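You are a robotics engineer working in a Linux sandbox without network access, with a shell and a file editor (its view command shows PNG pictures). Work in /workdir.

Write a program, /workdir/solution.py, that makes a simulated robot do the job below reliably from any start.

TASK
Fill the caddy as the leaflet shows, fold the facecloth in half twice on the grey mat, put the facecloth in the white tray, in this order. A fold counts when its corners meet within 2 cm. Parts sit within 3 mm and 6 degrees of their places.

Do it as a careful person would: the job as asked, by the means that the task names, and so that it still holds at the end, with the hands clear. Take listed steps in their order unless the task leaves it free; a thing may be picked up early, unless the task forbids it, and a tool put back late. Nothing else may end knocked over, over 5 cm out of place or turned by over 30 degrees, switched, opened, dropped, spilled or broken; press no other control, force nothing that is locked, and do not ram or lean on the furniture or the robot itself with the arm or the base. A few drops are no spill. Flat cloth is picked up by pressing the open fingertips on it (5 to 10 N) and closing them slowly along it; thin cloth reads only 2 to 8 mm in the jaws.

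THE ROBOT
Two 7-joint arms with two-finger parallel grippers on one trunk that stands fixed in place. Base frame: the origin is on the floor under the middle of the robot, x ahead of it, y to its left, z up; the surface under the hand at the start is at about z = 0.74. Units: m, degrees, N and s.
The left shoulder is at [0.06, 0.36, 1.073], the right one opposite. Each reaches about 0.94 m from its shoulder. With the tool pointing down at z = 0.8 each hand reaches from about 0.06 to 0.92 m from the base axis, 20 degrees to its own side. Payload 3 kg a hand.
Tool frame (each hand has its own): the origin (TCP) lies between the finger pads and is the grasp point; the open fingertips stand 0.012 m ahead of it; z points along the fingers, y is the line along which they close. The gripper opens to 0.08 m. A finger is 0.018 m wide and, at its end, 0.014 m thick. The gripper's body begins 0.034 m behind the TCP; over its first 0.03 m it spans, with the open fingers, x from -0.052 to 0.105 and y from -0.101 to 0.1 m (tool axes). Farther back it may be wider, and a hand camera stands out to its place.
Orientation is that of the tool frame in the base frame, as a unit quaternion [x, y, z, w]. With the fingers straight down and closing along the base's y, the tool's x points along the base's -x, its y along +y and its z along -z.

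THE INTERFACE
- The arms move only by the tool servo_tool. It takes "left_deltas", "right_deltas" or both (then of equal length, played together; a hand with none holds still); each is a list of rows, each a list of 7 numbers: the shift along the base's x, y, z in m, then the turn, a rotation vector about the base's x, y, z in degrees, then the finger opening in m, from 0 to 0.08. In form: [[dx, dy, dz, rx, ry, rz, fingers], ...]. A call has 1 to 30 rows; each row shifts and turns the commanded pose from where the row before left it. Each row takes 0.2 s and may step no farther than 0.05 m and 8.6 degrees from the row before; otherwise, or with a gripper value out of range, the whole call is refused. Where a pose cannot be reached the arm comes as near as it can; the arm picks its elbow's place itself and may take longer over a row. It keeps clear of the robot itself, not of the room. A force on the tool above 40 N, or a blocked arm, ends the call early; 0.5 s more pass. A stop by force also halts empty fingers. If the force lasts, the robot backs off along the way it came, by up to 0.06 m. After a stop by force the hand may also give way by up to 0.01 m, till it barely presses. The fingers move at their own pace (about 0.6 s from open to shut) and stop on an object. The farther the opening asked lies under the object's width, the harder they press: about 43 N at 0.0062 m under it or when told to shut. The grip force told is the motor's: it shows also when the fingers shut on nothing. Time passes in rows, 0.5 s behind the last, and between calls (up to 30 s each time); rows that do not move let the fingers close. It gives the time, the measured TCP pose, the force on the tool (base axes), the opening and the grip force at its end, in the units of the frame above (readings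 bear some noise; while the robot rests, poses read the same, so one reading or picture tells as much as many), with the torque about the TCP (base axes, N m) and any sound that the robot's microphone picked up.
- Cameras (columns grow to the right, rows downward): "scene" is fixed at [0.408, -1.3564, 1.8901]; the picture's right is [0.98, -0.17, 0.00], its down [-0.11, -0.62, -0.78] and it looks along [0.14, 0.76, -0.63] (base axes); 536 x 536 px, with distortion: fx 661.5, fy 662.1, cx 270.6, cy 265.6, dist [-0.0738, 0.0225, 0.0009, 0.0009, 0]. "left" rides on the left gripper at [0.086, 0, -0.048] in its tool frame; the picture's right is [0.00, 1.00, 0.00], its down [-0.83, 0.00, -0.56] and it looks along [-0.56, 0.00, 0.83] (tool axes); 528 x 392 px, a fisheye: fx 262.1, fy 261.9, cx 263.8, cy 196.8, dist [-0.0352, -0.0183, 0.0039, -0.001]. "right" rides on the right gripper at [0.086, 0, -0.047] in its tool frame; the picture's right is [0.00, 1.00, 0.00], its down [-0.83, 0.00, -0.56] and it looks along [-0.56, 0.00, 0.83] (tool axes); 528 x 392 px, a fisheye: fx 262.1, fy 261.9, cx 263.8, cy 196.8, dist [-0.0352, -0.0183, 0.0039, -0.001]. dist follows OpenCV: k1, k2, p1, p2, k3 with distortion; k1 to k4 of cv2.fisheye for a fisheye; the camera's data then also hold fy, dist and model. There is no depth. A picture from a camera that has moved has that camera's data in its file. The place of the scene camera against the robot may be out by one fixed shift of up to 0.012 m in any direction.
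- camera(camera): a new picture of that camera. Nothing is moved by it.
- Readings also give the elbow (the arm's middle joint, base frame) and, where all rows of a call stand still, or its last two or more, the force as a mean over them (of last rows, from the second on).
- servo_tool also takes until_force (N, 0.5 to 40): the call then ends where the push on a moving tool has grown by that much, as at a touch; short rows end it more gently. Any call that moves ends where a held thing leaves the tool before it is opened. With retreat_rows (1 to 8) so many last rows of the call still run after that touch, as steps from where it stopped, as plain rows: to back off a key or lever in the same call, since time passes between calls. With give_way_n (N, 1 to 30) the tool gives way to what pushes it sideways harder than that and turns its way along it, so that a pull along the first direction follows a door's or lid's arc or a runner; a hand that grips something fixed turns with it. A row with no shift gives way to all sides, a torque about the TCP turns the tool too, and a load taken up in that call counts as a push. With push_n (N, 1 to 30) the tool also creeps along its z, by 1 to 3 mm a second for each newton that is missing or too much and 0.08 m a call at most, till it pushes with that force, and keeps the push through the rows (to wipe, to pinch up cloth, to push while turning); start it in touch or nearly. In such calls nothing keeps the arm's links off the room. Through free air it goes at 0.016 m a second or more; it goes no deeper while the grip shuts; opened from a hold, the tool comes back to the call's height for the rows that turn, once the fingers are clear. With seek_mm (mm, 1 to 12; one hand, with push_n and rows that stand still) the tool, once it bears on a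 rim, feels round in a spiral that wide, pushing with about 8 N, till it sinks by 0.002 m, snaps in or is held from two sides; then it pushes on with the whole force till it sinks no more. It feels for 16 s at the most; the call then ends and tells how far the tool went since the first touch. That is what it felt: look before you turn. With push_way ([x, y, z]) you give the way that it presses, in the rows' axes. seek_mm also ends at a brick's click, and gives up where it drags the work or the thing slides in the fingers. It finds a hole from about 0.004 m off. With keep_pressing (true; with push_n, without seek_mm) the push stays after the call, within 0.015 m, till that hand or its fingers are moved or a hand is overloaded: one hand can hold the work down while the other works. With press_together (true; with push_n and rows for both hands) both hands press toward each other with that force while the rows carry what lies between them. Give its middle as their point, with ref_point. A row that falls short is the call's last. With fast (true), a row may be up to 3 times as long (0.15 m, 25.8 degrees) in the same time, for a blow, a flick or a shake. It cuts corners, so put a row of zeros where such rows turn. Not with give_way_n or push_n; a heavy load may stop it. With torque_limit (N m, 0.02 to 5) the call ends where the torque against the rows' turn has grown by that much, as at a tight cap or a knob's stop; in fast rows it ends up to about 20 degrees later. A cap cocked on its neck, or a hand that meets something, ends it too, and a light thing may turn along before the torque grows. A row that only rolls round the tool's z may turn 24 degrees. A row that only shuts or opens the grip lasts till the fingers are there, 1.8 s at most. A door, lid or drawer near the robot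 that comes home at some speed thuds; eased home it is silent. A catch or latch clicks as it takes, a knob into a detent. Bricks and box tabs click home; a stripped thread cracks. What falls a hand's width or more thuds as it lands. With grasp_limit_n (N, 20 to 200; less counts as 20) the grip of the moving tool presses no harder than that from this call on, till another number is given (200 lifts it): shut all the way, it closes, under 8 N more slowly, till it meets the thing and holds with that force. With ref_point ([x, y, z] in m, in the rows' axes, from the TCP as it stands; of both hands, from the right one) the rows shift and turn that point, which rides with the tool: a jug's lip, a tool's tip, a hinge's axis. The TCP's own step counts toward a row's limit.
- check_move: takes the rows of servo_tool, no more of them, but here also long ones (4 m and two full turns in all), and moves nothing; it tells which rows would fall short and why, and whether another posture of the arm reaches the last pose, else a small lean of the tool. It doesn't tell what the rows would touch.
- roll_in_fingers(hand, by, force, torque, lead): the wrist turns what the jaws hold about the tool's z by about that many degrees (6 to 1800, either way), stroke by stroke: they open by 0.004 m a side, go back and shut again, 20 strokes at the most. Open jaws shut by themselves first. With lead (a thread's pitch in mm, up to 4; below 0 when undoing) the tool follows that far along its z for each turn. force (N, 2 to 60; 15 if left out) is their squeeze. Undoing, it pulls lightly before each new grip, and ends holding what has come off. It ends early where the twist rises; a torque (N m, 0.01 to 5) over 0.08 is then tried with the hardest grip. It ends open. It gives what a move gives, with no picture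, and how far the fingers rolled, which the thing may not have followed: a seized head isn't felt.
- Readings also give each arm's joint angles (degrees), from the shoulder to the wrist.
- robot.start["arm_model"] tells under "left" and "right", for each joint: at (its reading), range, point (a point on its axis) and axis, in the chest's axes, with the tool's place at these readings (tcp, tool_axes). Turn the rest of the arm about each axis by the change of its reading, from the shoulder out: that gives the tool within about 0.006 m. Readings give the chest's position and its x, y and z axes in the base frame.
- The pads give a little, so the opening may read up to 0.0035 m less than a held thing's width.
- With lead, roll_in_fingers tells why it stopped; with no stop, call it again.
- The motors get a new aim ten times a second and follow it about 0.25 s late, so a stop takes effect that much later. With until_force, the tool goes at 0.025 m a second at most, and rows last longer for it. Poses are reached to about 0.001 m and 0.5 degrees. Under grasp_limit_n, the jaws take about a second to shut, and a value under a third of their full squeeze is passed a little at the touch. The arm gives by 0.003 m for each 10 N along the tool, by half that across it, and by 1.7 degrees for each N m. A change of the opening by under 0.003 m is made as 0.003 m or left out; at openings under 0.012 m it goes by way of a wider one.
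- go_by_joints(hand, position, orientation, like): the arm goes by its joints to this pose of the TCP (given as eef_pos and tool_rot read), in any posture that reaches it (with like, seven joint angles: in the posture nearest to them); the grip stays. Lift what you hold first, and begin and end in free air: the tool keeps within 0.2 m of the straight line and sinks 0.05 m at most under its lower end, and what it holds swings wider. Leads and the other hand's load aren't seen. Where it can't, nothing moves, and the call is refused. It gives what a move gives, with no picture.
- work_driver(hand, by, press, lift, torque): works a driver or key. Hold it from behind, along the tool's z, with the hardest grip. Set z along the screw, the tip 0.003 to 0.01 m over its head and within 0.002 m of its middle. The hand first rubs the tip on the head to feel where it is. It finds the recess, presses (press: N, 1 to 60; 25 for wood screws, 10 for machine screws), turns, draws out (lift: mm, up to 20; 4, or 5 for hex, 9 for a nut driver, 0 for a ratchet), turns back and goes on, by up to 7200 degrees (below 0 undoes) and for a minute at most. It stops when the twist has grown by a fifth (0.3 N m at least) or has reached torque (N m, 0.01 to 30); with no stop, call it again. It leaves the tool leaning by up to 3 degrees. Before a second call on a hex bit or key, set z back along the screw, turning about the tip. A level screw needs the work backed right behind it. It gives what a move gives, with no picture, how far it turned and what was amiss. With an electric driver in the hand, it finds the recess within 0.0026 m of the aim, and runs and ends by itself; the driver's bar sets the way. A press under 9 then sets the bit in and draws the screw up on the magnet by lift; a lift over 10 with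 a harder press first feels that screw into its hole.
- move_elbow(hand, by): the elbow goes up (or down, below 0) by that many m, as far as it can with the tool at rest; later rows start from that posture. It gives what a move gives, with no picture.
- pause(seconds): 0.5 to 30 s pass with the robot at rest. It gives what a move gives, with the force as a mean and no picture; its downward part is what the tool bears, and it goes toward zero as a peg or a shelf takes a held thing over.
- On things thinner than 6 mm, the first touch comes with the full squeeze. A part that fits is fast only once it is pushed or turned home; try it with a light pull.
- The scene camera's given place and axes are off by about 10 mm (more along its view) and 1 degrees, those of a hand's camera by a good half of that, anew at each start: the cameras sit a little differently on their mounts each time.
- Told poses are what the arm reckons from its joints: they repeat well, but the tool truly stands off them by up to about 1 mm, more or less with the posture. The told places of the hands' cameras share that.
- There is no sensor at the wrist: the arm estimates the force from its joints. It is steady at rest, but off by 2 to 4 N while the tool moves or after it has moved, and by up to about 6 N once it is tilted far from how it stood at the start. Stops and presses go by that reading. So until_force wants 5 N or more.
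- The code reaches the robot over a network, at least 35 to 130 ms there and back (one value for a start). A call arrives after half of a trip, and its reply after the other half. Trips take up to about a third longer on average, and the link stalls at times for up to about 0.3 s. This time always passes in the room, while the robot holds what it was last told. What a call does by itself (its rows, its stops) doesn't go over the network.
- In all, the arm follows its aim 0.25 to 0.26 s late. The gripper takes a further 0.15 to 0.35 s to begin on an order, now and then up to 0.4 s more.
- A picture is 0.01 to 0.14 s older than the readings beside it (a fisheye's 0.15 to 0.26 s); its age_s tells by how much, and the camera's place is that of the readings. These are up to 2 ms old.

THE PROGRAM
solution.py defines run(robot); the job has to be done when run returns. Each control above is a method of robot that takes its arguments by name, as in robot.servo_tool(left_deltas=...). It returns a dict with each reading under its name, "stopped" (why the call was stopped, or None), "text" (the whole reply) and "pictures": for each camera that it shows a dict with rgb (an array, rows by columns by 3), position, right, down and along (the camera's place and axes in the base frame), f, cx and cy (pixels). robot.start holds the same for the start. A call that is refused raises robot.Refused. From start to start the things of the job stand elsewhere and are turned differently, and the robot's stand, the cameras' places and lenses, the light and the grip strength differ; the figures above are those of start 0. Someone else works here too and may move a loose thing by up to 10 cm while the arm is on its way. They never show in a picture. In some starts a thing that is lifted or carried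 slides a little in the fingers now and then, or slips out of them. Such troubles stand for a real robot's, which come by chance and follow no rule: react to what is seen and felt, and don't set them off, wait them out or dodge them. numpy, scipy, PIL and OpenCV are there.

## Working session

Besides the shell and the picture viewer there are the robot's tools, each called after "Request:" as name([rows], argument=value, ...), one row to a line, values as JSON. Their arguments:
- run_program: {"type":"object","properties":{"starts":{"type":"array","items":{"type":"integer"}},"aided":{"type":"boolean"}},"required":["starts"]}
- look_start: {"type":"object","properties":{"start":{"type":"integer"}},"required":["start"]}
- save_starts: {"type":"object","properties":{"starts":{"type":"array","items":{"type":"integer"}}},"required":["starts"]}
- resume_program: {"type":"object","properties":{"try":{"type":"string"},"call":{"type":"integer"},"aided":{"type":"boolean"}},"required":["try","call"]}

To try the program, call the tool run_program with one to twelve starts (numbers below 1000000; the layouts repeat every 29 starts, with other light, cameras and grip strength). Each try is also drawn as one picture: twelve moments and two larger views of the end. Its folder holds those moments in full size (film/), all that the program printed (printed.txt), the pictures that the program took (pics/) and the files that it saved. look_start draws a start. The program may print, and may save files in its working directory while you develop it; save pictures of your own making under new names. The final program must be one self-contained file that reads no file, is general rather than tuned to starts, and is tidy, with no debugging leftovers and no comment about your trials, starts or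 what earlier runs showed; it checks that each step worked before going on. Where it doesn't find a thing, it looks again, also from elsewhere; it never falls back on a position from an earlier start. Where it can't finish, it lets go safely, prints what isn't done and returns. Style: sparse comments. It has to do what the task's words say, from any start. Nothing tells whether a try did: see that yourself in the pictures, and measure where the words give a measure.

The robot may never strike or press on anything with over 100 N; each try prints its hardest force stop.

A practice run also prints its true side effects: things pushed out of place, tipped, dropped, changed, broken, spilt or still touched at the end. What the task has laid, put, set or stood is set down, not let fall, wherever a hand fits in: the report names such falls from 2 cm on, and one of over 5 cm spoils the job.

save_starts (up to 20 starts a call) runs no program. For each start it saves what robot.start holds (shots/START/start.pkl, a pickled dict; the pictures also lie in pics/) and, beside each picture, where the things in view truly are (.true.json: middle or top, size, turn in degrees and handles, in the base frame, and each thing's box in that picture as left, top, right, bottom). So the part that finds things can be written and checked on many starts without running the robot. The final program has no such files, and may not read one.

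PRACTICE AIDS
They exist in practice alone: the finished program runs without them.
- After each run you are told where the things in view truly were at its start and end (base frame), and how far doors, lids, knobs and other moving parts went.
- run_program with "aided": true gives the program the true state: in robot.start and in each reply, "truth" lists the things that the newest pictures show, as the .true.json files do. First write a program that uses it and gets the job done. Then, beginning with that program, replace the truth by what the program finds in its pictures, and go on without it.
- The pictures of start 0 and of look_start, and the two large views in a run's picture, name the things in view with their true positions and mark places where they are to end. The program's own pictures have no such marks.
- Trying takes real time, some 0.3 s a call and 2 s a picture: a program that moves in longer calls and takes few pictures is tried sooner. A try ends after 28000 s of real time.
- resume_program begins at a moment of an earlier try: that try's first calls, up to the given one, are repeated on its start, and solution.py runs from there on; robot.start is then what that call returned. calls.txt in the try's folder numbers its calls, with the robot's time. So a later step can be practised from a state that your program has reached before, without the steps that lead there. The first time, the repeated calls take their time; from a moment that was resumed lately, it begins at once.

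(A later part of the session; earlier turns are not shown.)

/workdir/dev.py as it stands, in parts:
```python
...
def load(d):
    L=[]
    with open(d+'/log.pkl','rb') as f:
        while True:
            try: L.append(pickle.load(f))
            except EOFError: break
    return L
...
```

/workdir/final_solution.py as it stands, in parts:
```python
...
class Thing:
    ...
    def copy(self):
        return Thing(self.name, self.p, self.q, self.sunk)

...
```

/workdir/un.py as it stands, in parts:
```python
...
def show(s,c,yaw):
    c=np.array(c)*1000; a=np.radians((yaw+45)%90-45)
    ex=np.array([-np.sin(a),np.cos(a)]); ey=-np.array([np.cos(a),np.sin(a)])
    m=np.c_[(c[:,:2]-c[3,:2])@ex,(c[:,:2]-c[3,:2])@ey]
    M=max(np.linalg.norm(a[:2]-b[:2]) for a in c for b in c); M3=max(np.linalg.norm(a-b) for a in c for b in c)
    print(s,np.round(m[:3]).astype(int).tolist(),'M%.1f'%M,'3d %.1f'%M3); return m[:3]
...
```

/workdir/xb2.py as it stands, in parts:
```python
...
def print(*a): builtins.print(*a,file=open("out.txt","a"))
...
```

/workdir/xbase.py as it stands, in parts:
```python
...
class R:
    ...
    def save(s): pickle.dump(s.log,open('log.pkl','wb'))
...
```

```bash
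cd /workdir && cat > u120.py <<'E'
from un import show
import numpy as np
n=np.nan
D={5013:([[0.672, -0.51, 0.752], [0.664, -0.506, 0.761], [0.672, -0.5, 0.765], [0.677, -0.5, 0.747]],-77),
5014:([[0.761, -0.45, 0.753], [0.751, -0.444, 0.761], [0.762, -0.44, 0.765], [0.767, -0.442, 0.747]],-71),
5015:([[0.736, -0.314, 0.752], [0.729, -0.304, 0.76], [0.743, -0.307, 0.765], [0.743, -0.303, 0.747]],-89),
5016:([[0.73, -0.497, 0.753], [0.732, -0.491, 0.76], [0.742, -0.486, 0.765], [0.735, -0.485, 0.747]],-65),
5017:([[0.653, -0.457, 0.753], [0.654, -0.453, 0.761], [0.666, -0.452, 0.765], [0.66, -0.451, 0.747]],-90),
5018:([[0.619, -0.436, 0.753], [0.618, -0.429, 0.76], [0.631, -0.425, 0.766], [0.627, -0.428, 0.747]],-90),
5019:([[0.634, -0.4, 0.752], [0.638, -0.397, 0.76], [0.651, -0.398, 0.765], [0.642, -0.39, 0.747]],-88),
5020:([[0.747, -0.516, 0.753], [0.748, -0.51, 0.76], [0.758, -0.503, 0.766], [0.755, -0.507, 0.747]],-79),
5021:([[0.847, -0.475, 0.753], [0.844, -0.469, 0.761], [0.853, -0.462, 0.765], [0.852, -0.465, 0.747]],-60),
5022:([[0.715, -0.409, 0.752], [0.708, -0.405, 0.761], [0.719, -0.401, 0.765], [0.722, -0.401, 0.747]],-68),
5023:([[0.675, -0.414, 0.753], [0.672, -0.408, 0.761], [0.685, -0.407, 0.765], [0.684, -0.409, 0.747]],-92),
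5024:([[0.742, -0.526, 0.753], [0.744, -0.522, 0.761], [0.756, -0.524, 0.765], [0.752, -0.521, 0.747]],-106)}
m=np.array([show(s,*v) for s,v in D.items()]); print(m.mean(0).round(1),m.std(0).round(1))
C={5013:((.776,.332,-97),[(.817,.413),(.808,.35),(.803,.287),(.798,.24),(.751,.41),(.741,.345),(.734,.274),(.809,.349)]),
5014:((.778,.291,-80),[(.796,.38),(.803,.317),(.817,.257),(.825,.21),(.732,.359),(.741,.294),(.755,.224),(.803,.317)]),
5015:((.8,.335,77),[(.75,.26),(.767,.321),(.777,.381),(.789,.428),(.817,.254),(.834,.318),(.847,.388),(.767,.321)]),
5016:((.809,.347,-97),[(.852,.427),(.841,.365),(.836,.304),(.83,.256),(.785,.425),(.774,.361),(.767,.29),(n,n)]),
5017:((.787,.337,83),[(.746,.257),(.755,.32),(.761,.381),(.766,.428),(.812,.258),(.822,.323),(.828,.394),(.756,.319)]),
5018:((.785,.288,-93),[(.822,.371),(.817,.308),(.816,.246),(.812,.197),(.756,.364),(.749,.3),(.748,.228),(.817,.308)]),
5019:((.775,.412,62),[(.707,.352),(.739,.407),(.765,.463),(.788,.505),(.77,.33),(.802,.386),(.834,.451),(.739,.408)]),
5020:((.776,.211,-96),[(.817,.292),(.809,.229),(.804,.167),(.799,.121),(.751,.289),(.742,.225),(.737,.153),(.809,.23)]),
5021:((.836,.266,-82),[(.856,.354),(.862,.292),(.873,.23),(.879,.183),(.791,.335),(.799,.27),(.811,.2),(.862,.292)]),
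5022:((.814,.364,-84),[(.838,.452),(.842,.389),(.851,.327),(.856,.279),(.772,.435),(.778,.37),(.788,.299),(.842,.389)]),
5023:((.817,.246,96),[(.794,.159),(.79,.222),(.781,.283),(.775,.331),(.859,.176),(.853,.241),(n,n),(.79,.222)]),
5024:((.786,.161,81),[(.742,.083),(.753,.144),(.76,.206),(.769,.254),(.808,.082),(.821,.146),(.829,.217),(.753,.145)])}
L=[]
for s,((x,y,a),P) in C.items():
    a=np.radians(a); R=np.array([[np.cos(a),np.sin(a)],[-np.sin(a),np.cos(a)]]); L.append((np.array(P)-(x,y))@R.T*1000)
L=np.array(L); ref=np.array([(-85,32),(-22,30),(40,32),(88,32),(-75,-34),(-10,-36),(62,-34),(-22,30)]); print(np.linalg.norm(L-ref,axis=2).round(1))
E
python3 u120.py; cat runs/120_start50*/printed.txt; cmp solution.py runs/120_start5024/solution.py && echo same
python3 - <<'E'
import glob,json,numpy as np
from PIL import Image
rows=[]
for s,c in ((5016,(.809,.347)),(5023,(.817,.246))):
    fs=sorted(glob.glob(f'runs/120_start{s}/pics/*_left.png'))
    keep=[]
    for f in fs:
        j=json.load(open(f[:-3]+'json')); p=np.array(j['position']); a=np.array(j['along'])
        hit=p+a*(0.77-p[2])/a[2]
        if np.linalg.norm(hit[:2]-c)<0.15: keep.append(f)
    rows.append(np.hstack([np.array(Image.open(f).convert('RGB')) for f in (keep[-5],keep[-3],keep[-1])]))
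Image.fromarray(np.vstack(rows)).save('chk120.png')
# the longer tries: all hand pictures as thumbnails
from PIL import ImageDraw
for s in (5001,5002,5005,5006):
    fs=sorted(glob.glob(f'runs/119_start{s}/pics/*_left.png')+glob.glob(f'runs/119_start{s}/pics/*_right.png'))[13:]
    W,H,K=176,131,11
    im=Image.new('RGB',(W*K,H*(-(-len(fs)//K))))
    for i,f in enumerate(fs):
        t=Image.open(f).convert('RGB').resize((W,H),Image.LANCZOS); ImageDraw.Draw(t).text((2,2),f.split('/')[-1][:5],fill='yellow'); im.paste(t,(i%K*W,i//K*H))
    im.save(f'all{s}.png'); print(s,len(fs))
E
```

```text
5013 [[-9, 7], [-3, 14], [1, 5]] M14.3 3d 20.0
5014 [[-6, 8], [3, 16], [4, 4]] M16.1 3d 21.4
5015 [[-11, 7], [-1, 14], [-4, 0]] M14.3 3d 19.1
5016 [[-9, 10], [-4, 5], [-4, -6]] M16.3 3d 20.2
5017 [[-6, 7], [-2, 6], [-1, -6]] M13.9 3d 19.0
5018 [[-8, 8], [-1, 9], [3, -4]] M16.3 3d 20.8
5019 [[-10, 8], [-7, 4], [-8, -9]] M17.1 3d 21.7
5020 [[-7, 10], [-2, 7], [3, -4]] M17.0 3d 21.4
5021 [[-6, 9], [1, 9], [2, -2]] M14.3 3d 18.7
5022 [[-5, 9], [2, 14], [1, 3]] M14.6 3d 20.2
5023 [[-5, 9], [1, 12], [2, -1]] M13.0 3d 18.5
5024 [[-8, 8], [-3, 7], [-2, -5]] M14.1 3d 18.7
[[-7.4  8.4]
 [-1.4  9.9]
 [-0.2 -2. ]] [[1.8 0.9]
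 [2.6 3.8]
 [3.5 4.1]]
[[1.2 0.5 1.4 1.2 0.7 1.4 0.9 1.3]
 [1.3 1.1 0.6 0.2 0.5 0.6 0.3 1.1]
 [0.7 1.4 0.8 0.4 0.8 1.4 0.2 1.4]
 [1.  0.5 0.6 0.2 0.8 0.6 0.8 nan]
 [1.2 1.3 1.  0.2 0.6 0.6 0.5 1.5]
 [0.6 1.  1.2 1.5 1.2 0.6 0.2 1. ]
 [0.2 0.9 0.8 0.3 0.3 0.3 0.3 1.6]
 [0.3 1.1 0.9 0.9 1.  0.8 1.3 0.9]
 [0.6 0.6 0.9 1.  1.  0.9 0.1 0.6]
 [1.1 0.5 1.1 1.3 0.3 0.9 1.4 0.5]
 [0.9 1.1 0.6 1.3 1.1 1.5 nan 1.1]
 [1.3 0.1 0.8 1.4 0.4 1.1 0.3 1. ]]
same
5001 50
5002 45
5005 51
5006 56
```

View /workdir/chk120.png

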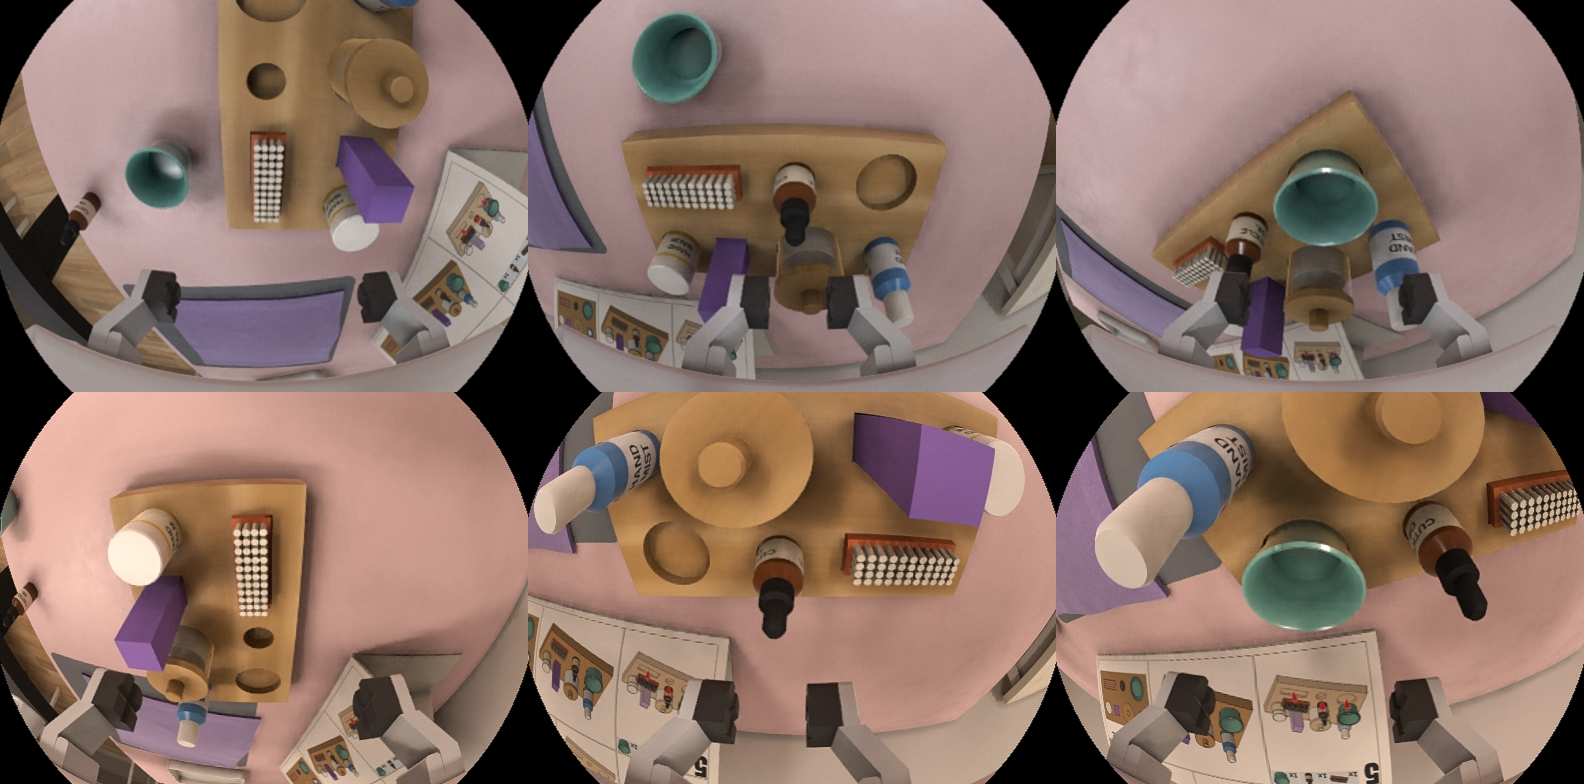

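View /workdir/all5006.png

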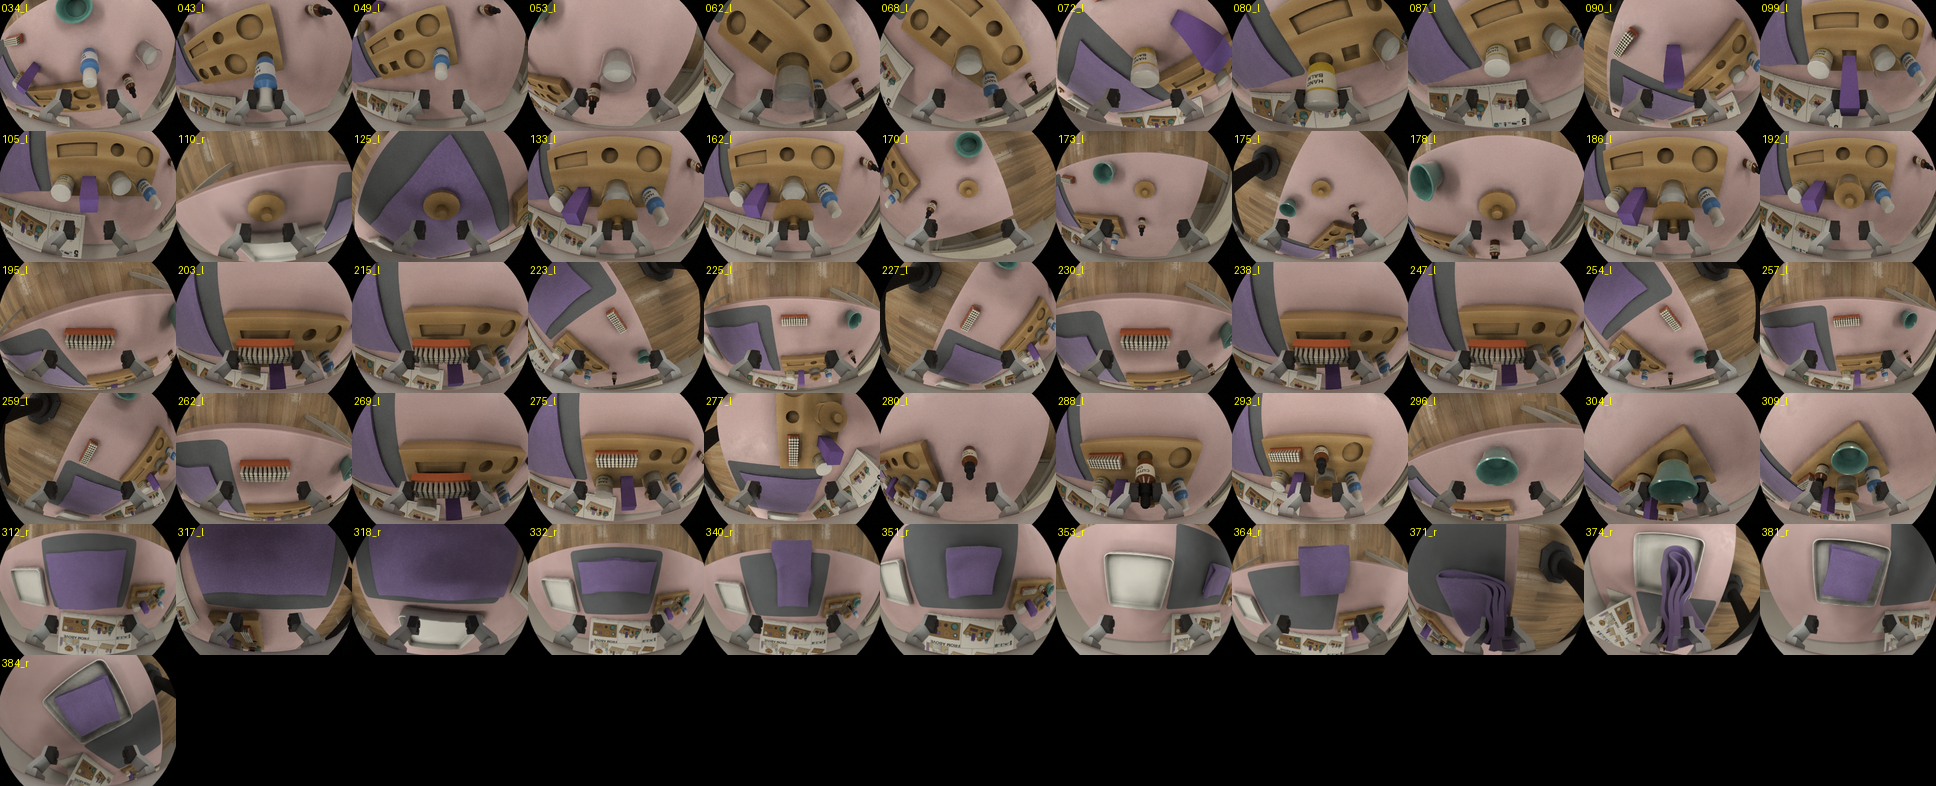

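View /workdir/all5001.png

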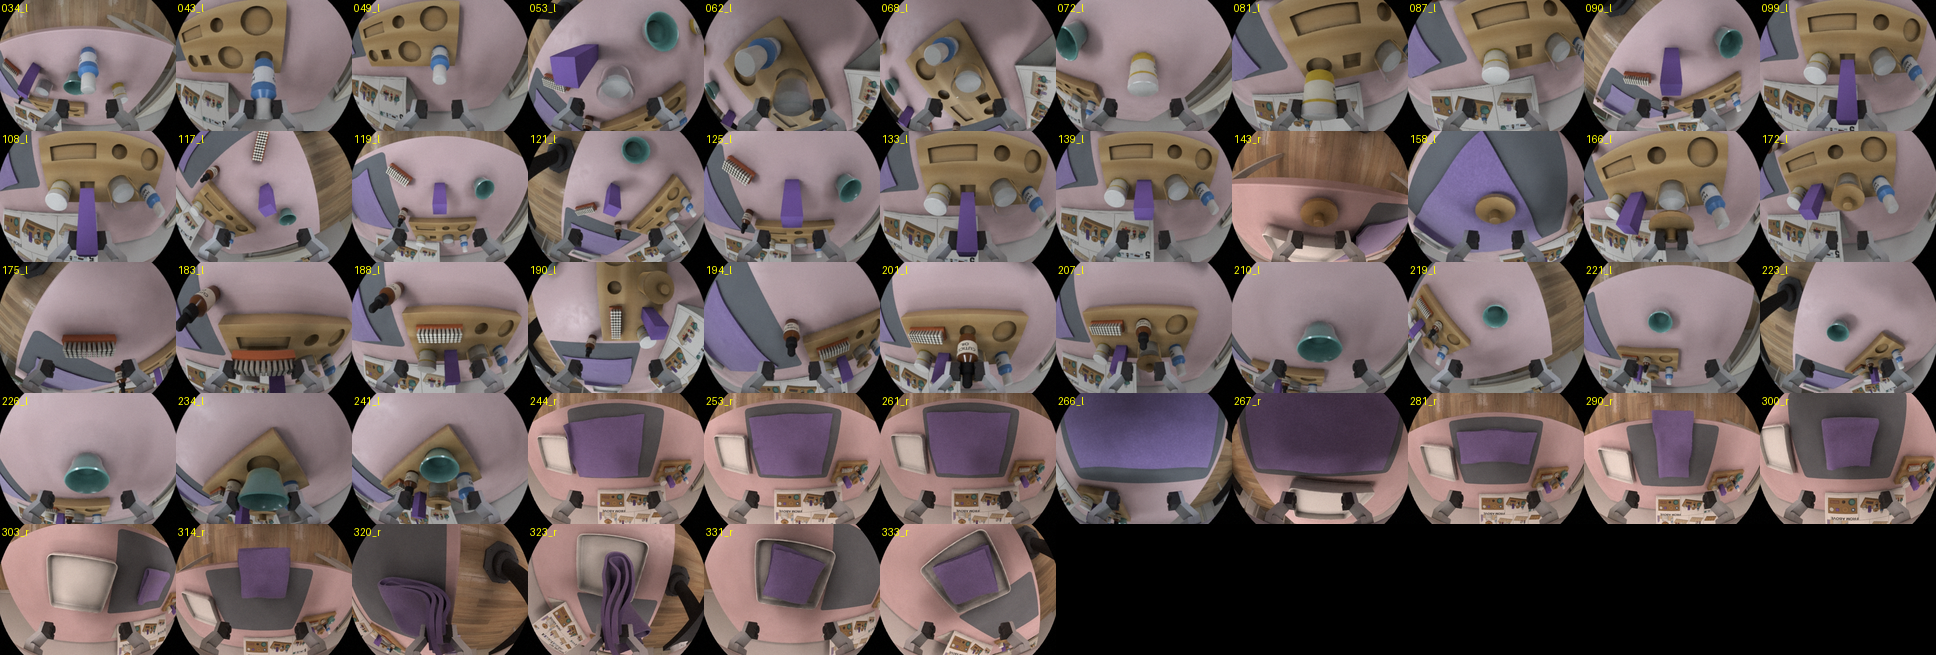

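View /workdir/all5005.png

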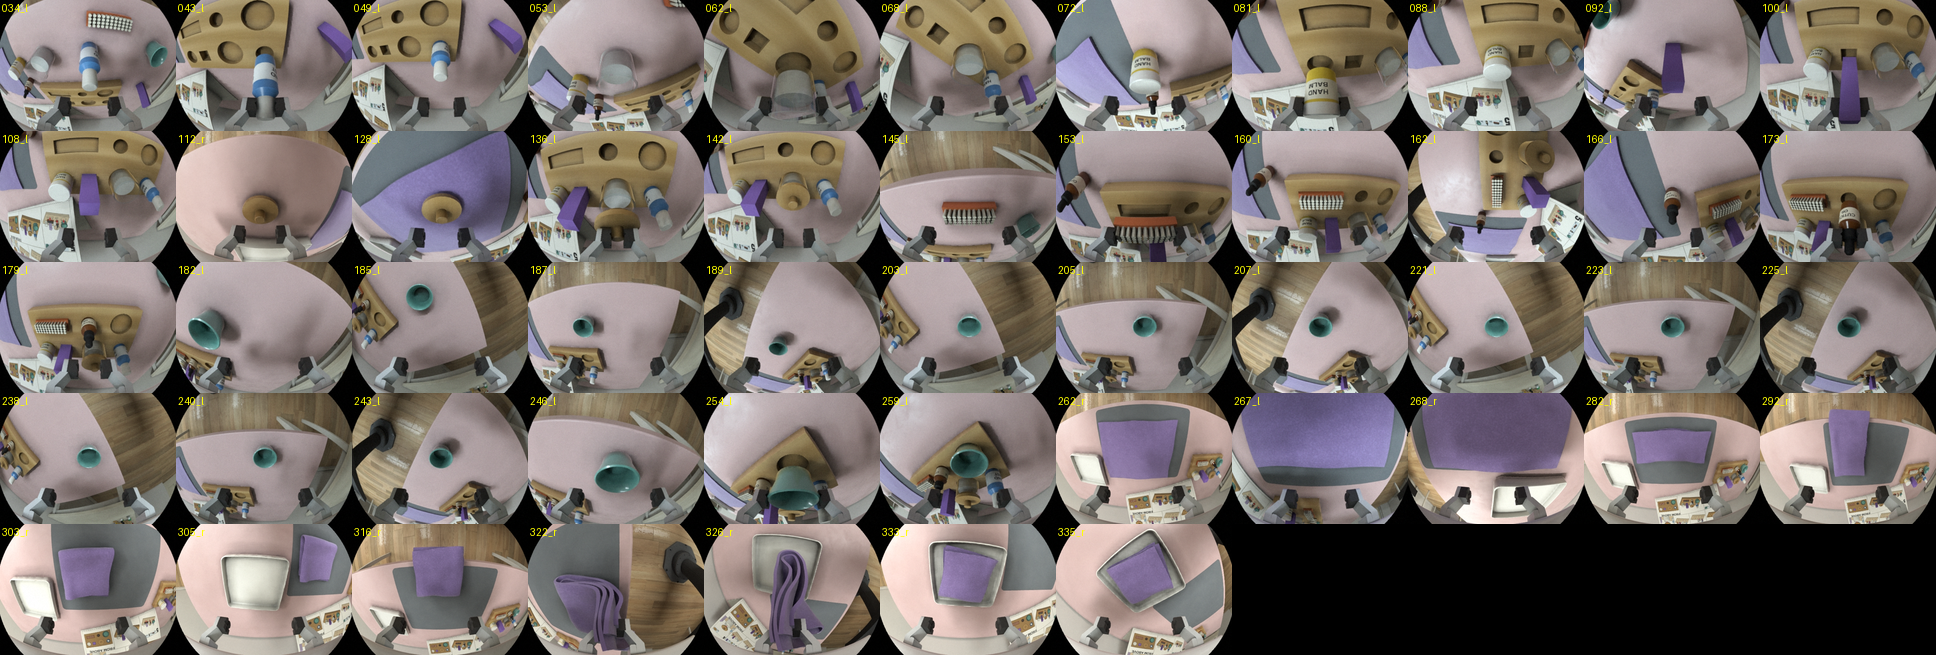

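View /workdir/all5002.png

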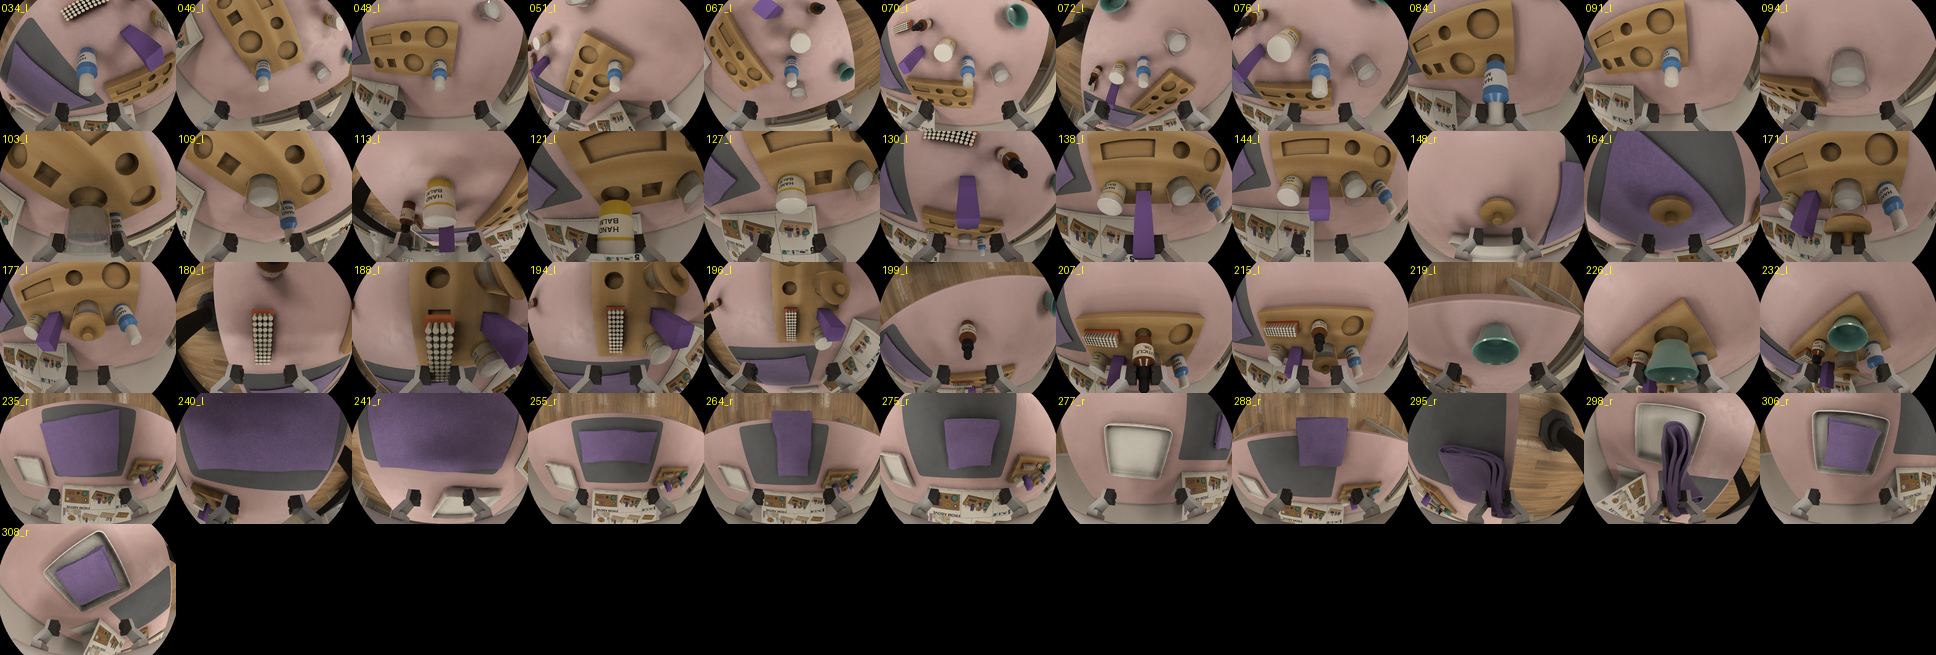

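```bash
cd /workdir && for d in runs/119_start50* runs/120_start50*; do echo -n "${d##*start}:$(ls $d/pics/*_left.png | wc -l)/$(ls $d/pics/*_right.png | wc -l) "; done; echo
python3 - <<'E'
import numpy as np,io,contextlib,itertools
with contextlib.redirect_stdout(io.StringIO()):
    import u119,u120
D={**u119.D,**u120.D}
over=0
for s,(c,_) in D.items():
    c=np.array(c)*1000
    d={(i,j):np.linalg.norm(c[i]-c[j]) for i,j in itertools.combinations(range(4),2)}
    over+=max(d.values())>20
    print(s,'pairs that a fold joins %.1f'%max(d[k] for k in ((0,1),(1,2),(2,3),(0,3))),'any %.1f'%max(d.values()))
print(over)
E
```

```text
5001:43/20 5002:40/18 5003:37/18 5004:33/18 5005:46/18 5006:51/18 5007:36/18 5008:33/18 5009:33/18 5010:33/18 5011:33/19 5012:33/18 5013:33/18 5014:33/18 5015:33/17 5016:33/18 5017:33/18 5018:33/18 5019:36/18 5020:33/18 5021:33/18 5022:33/17 5023:33/18 5024:33/21 
5001 pairs that a fold joins 18.5 any 18.6
5002 pairs that a fold joins 18.3 any 18.3
5003 pairs that a fold joins 19.2 any 19.2
5004 pairs that a fold joins 19.3 any 19.3
5005 pairs that a fold joins 18.1 any 20.2
5006 pairs that a fold joins 19.0 any 19.7
5007 pairs that a fold joins 18.5 any 18.5
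5008 pairs that a fold joins 19.1 any 19.3
5009 pairs that a fold joins 17.9 any 18.0
5010 pairs that a fold joins 19.3 any 20.1
5011 pairs that a fold joins 19.9 any 19.9
5012 pairs that a fold joins 18.2 any 18.2
5013 pairs that a fold joins 18.7 any 20.0
5014 pairs that a fold joins 18.8 any 21.4
5015 pairs that a fold joins 18.4 any 19.1
5016 pairs that a fold joins 19.3 any 20.2
5017 pairs that a fold joins 19.0 any 19.0
5018 pairs that a fold joins 19.6 any 20.8
5019 pairs that a fold joins 21.7 any 21.7
5020 pairs that a fold joins 19.6 any 21.4
5021 pairs that a fold joins 18.3 any 18.7
5022 pairs that a fold joins 18.2 any 20.2
5023 pairs that a fold joins 18.1 any 18.5
5024 pairs that a fold joins 18.7 any 18.7
9
```

```bash
cd /workdir && python3 - <<'E'
import numpy as np,io,contextlib,itertools,glob
with contextlib.redirect_stdout(io.StringIO()):
    import u119,u120
    from un import show
    D={**u119.D,**u120.D}
    m=np.array([np.r_[show(s,*v),[[0,0]]] for s,v in D.items()])
z=np.array([np.array(v[0])[:,2]*1000 for v in D.values()])
res=[]
for d in range(-2,9):
  for g in range(-6,4):
    for e in range(-4,4):
        c=np.dstack([m,z]).copy(); c[:,:2,0]+=d; c[:,1:3,0]+=g; c[:,1:3,1]+=e
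        M=np.linalg.norm(c[:,:,None]-c[:,None],axis=-1).max((1,2)); H=np.linalg.norm((c[:,:,None]-c[:,None])[...,:2],axis=-1).max((1,2))
        res.append((round(M.mean(),2),int((M>20).sum()),round(H.mean(),1),round(H.max(),1),d,g,e))
print(*sorted(res)[:8],[r for r in res if r[-3:]==(0,0,0)],sep='\n')
from PIL import Image,ImageDraw
fs=[]
for r,s in ((119,5003),(119,5007),(120,5019)):
    a=sorted(glob.glob(f'runs/{r}_start{s}/pics/*_left.png'))[7:]; fs+=a+[None]*(-len(a)%11)
for r,s in ((119,5011),(120,5024)):
    a=sorted(glob.glob(f'runs/{r}_start{s}/pics/*_right.png'))[6:]; fs+=a+[None]*(-len(a)%11)
W,H,K=160,119,11
im=Image.new('RGB',(W*K,H*(len(fs)//K)))
for i,f in enumerate(fs):
    if f:
        t=Image.open(f).convert('RGB').resize((W,H),Image.LANCZOS); ImageDraw.Draw(t).text((2,2),f.split('/')[1][-4:]+' '+f.split('/')[-1][:5],fill='yellow'); im.paste(t,(i%K*W,i//K*H))
im.save('allrest.png')
E
```

```text
(np.float64(19.37), 5, np.float64(13.8), np.float64(18.4), 3, -2, -1)
(np.float64(19.37), 5, np.float64(13.9), np.float64(18.2), 2, -2, -1)
(np.float64(19.37), 6, np.float64(13.7), np.float64(17.3), 2, -2, 0)
(np.float64(19.37), 6, np.float64(13.8), np.float64(17.1), 2, -1, 0)
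(np.float64(19.38), 5, np.float64(13.7), np.float64(17.4), 3, -2, 0)
(np.float64(19.38), 5, np.float64(13.9), np.float64(18.2), 3, -1, -1)
(np.float64(19.38), 6, np.float64(14.0), np.float64(18.1), 2, -1, -1)
(np.float64(19.38), 7, np.float64(13.9), np.float64(17.1), 1, -2, 0)
[(np.float64(19.54), 9, np.float64(14.6), np.float64(17.1), 0, 0, 0)]
```

View /workdir/allrest.png

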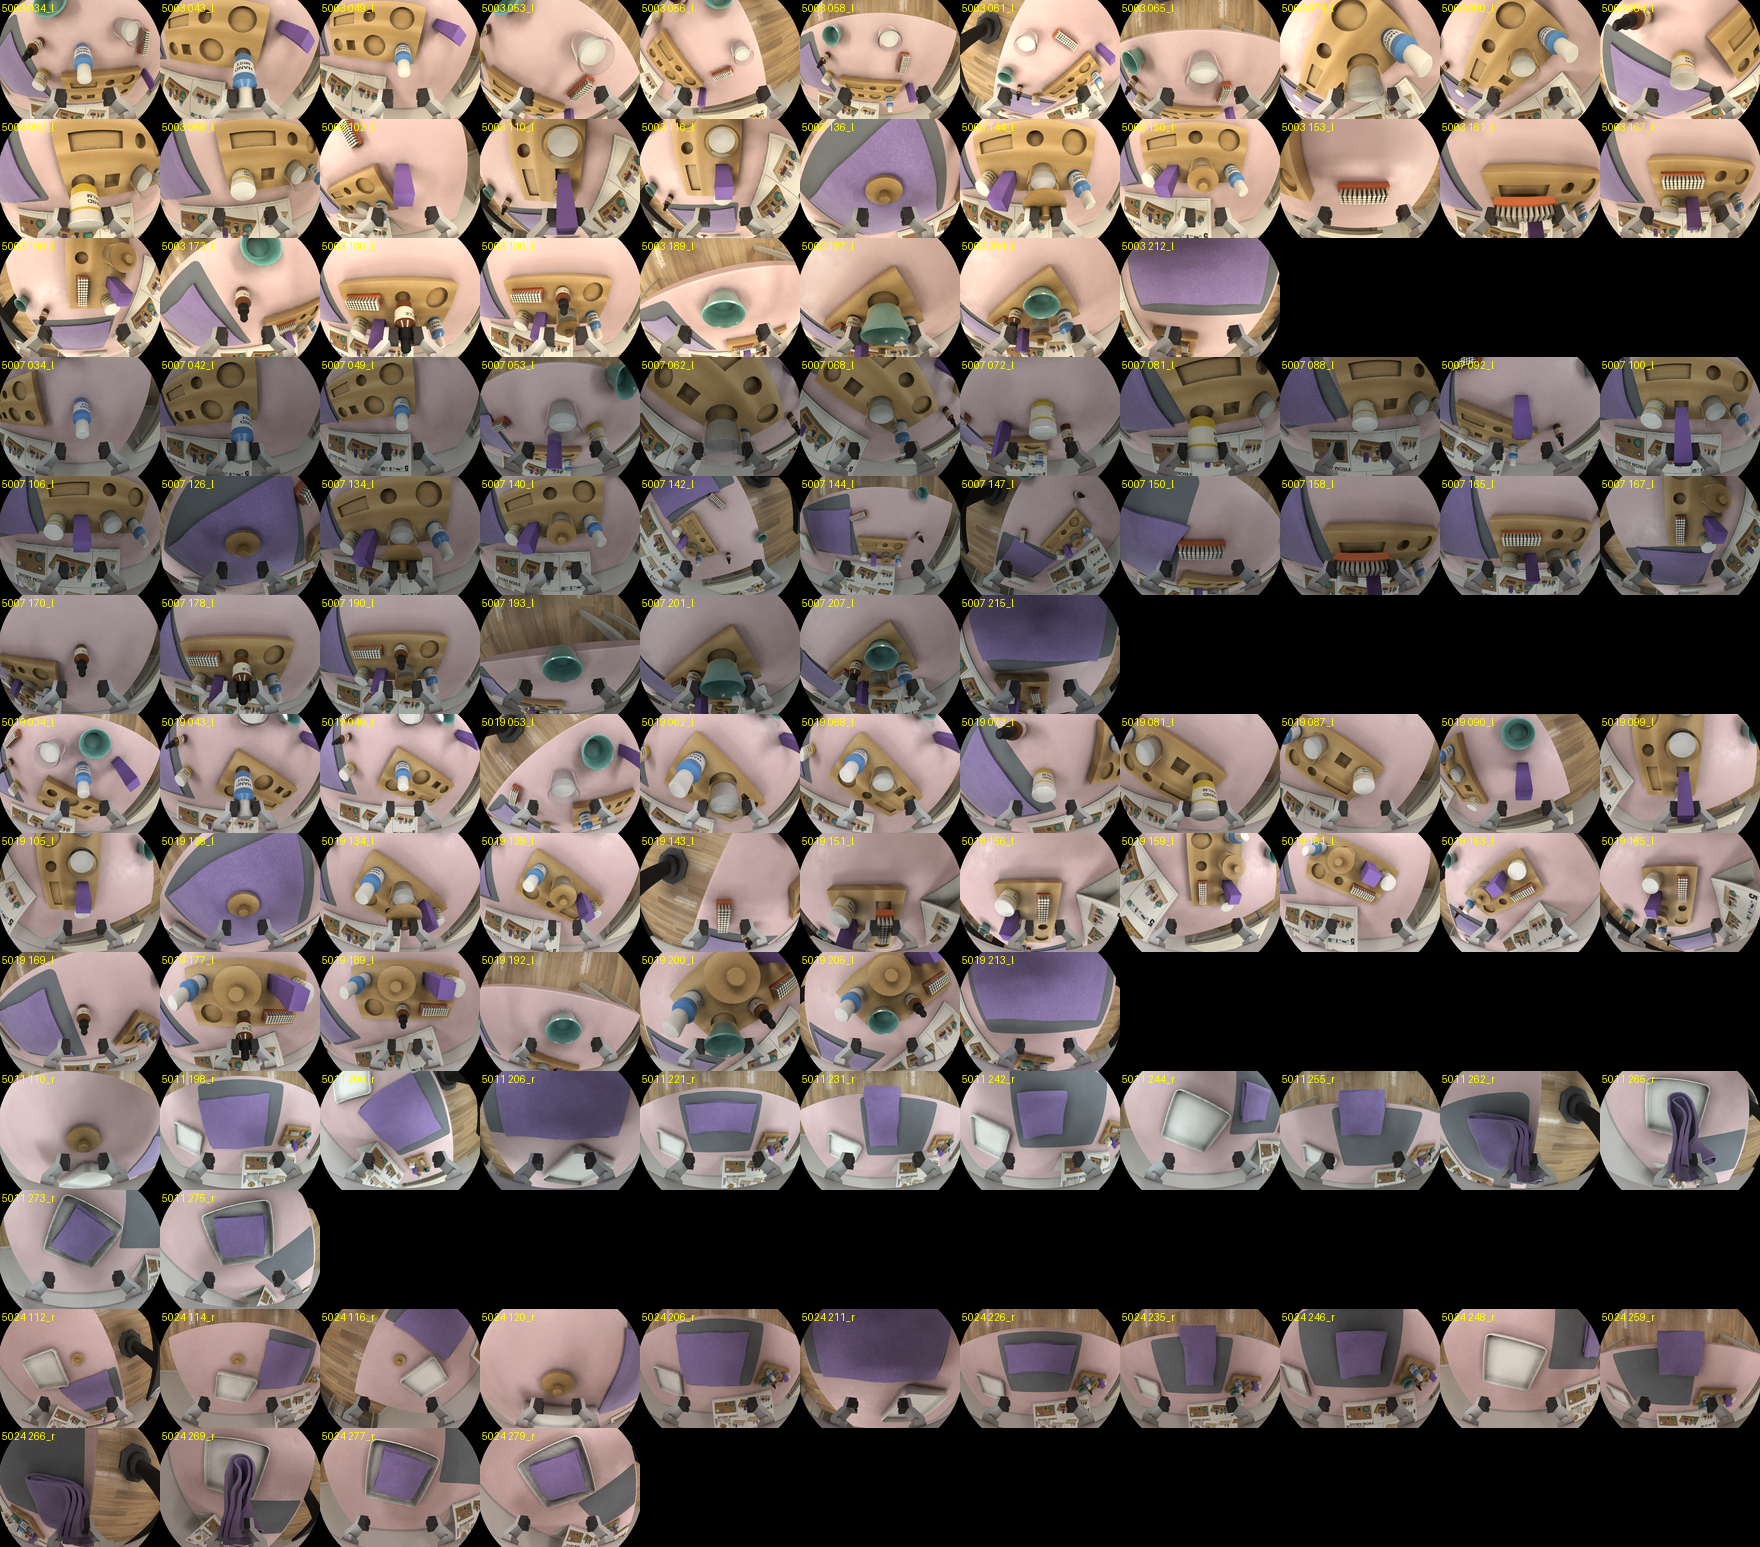

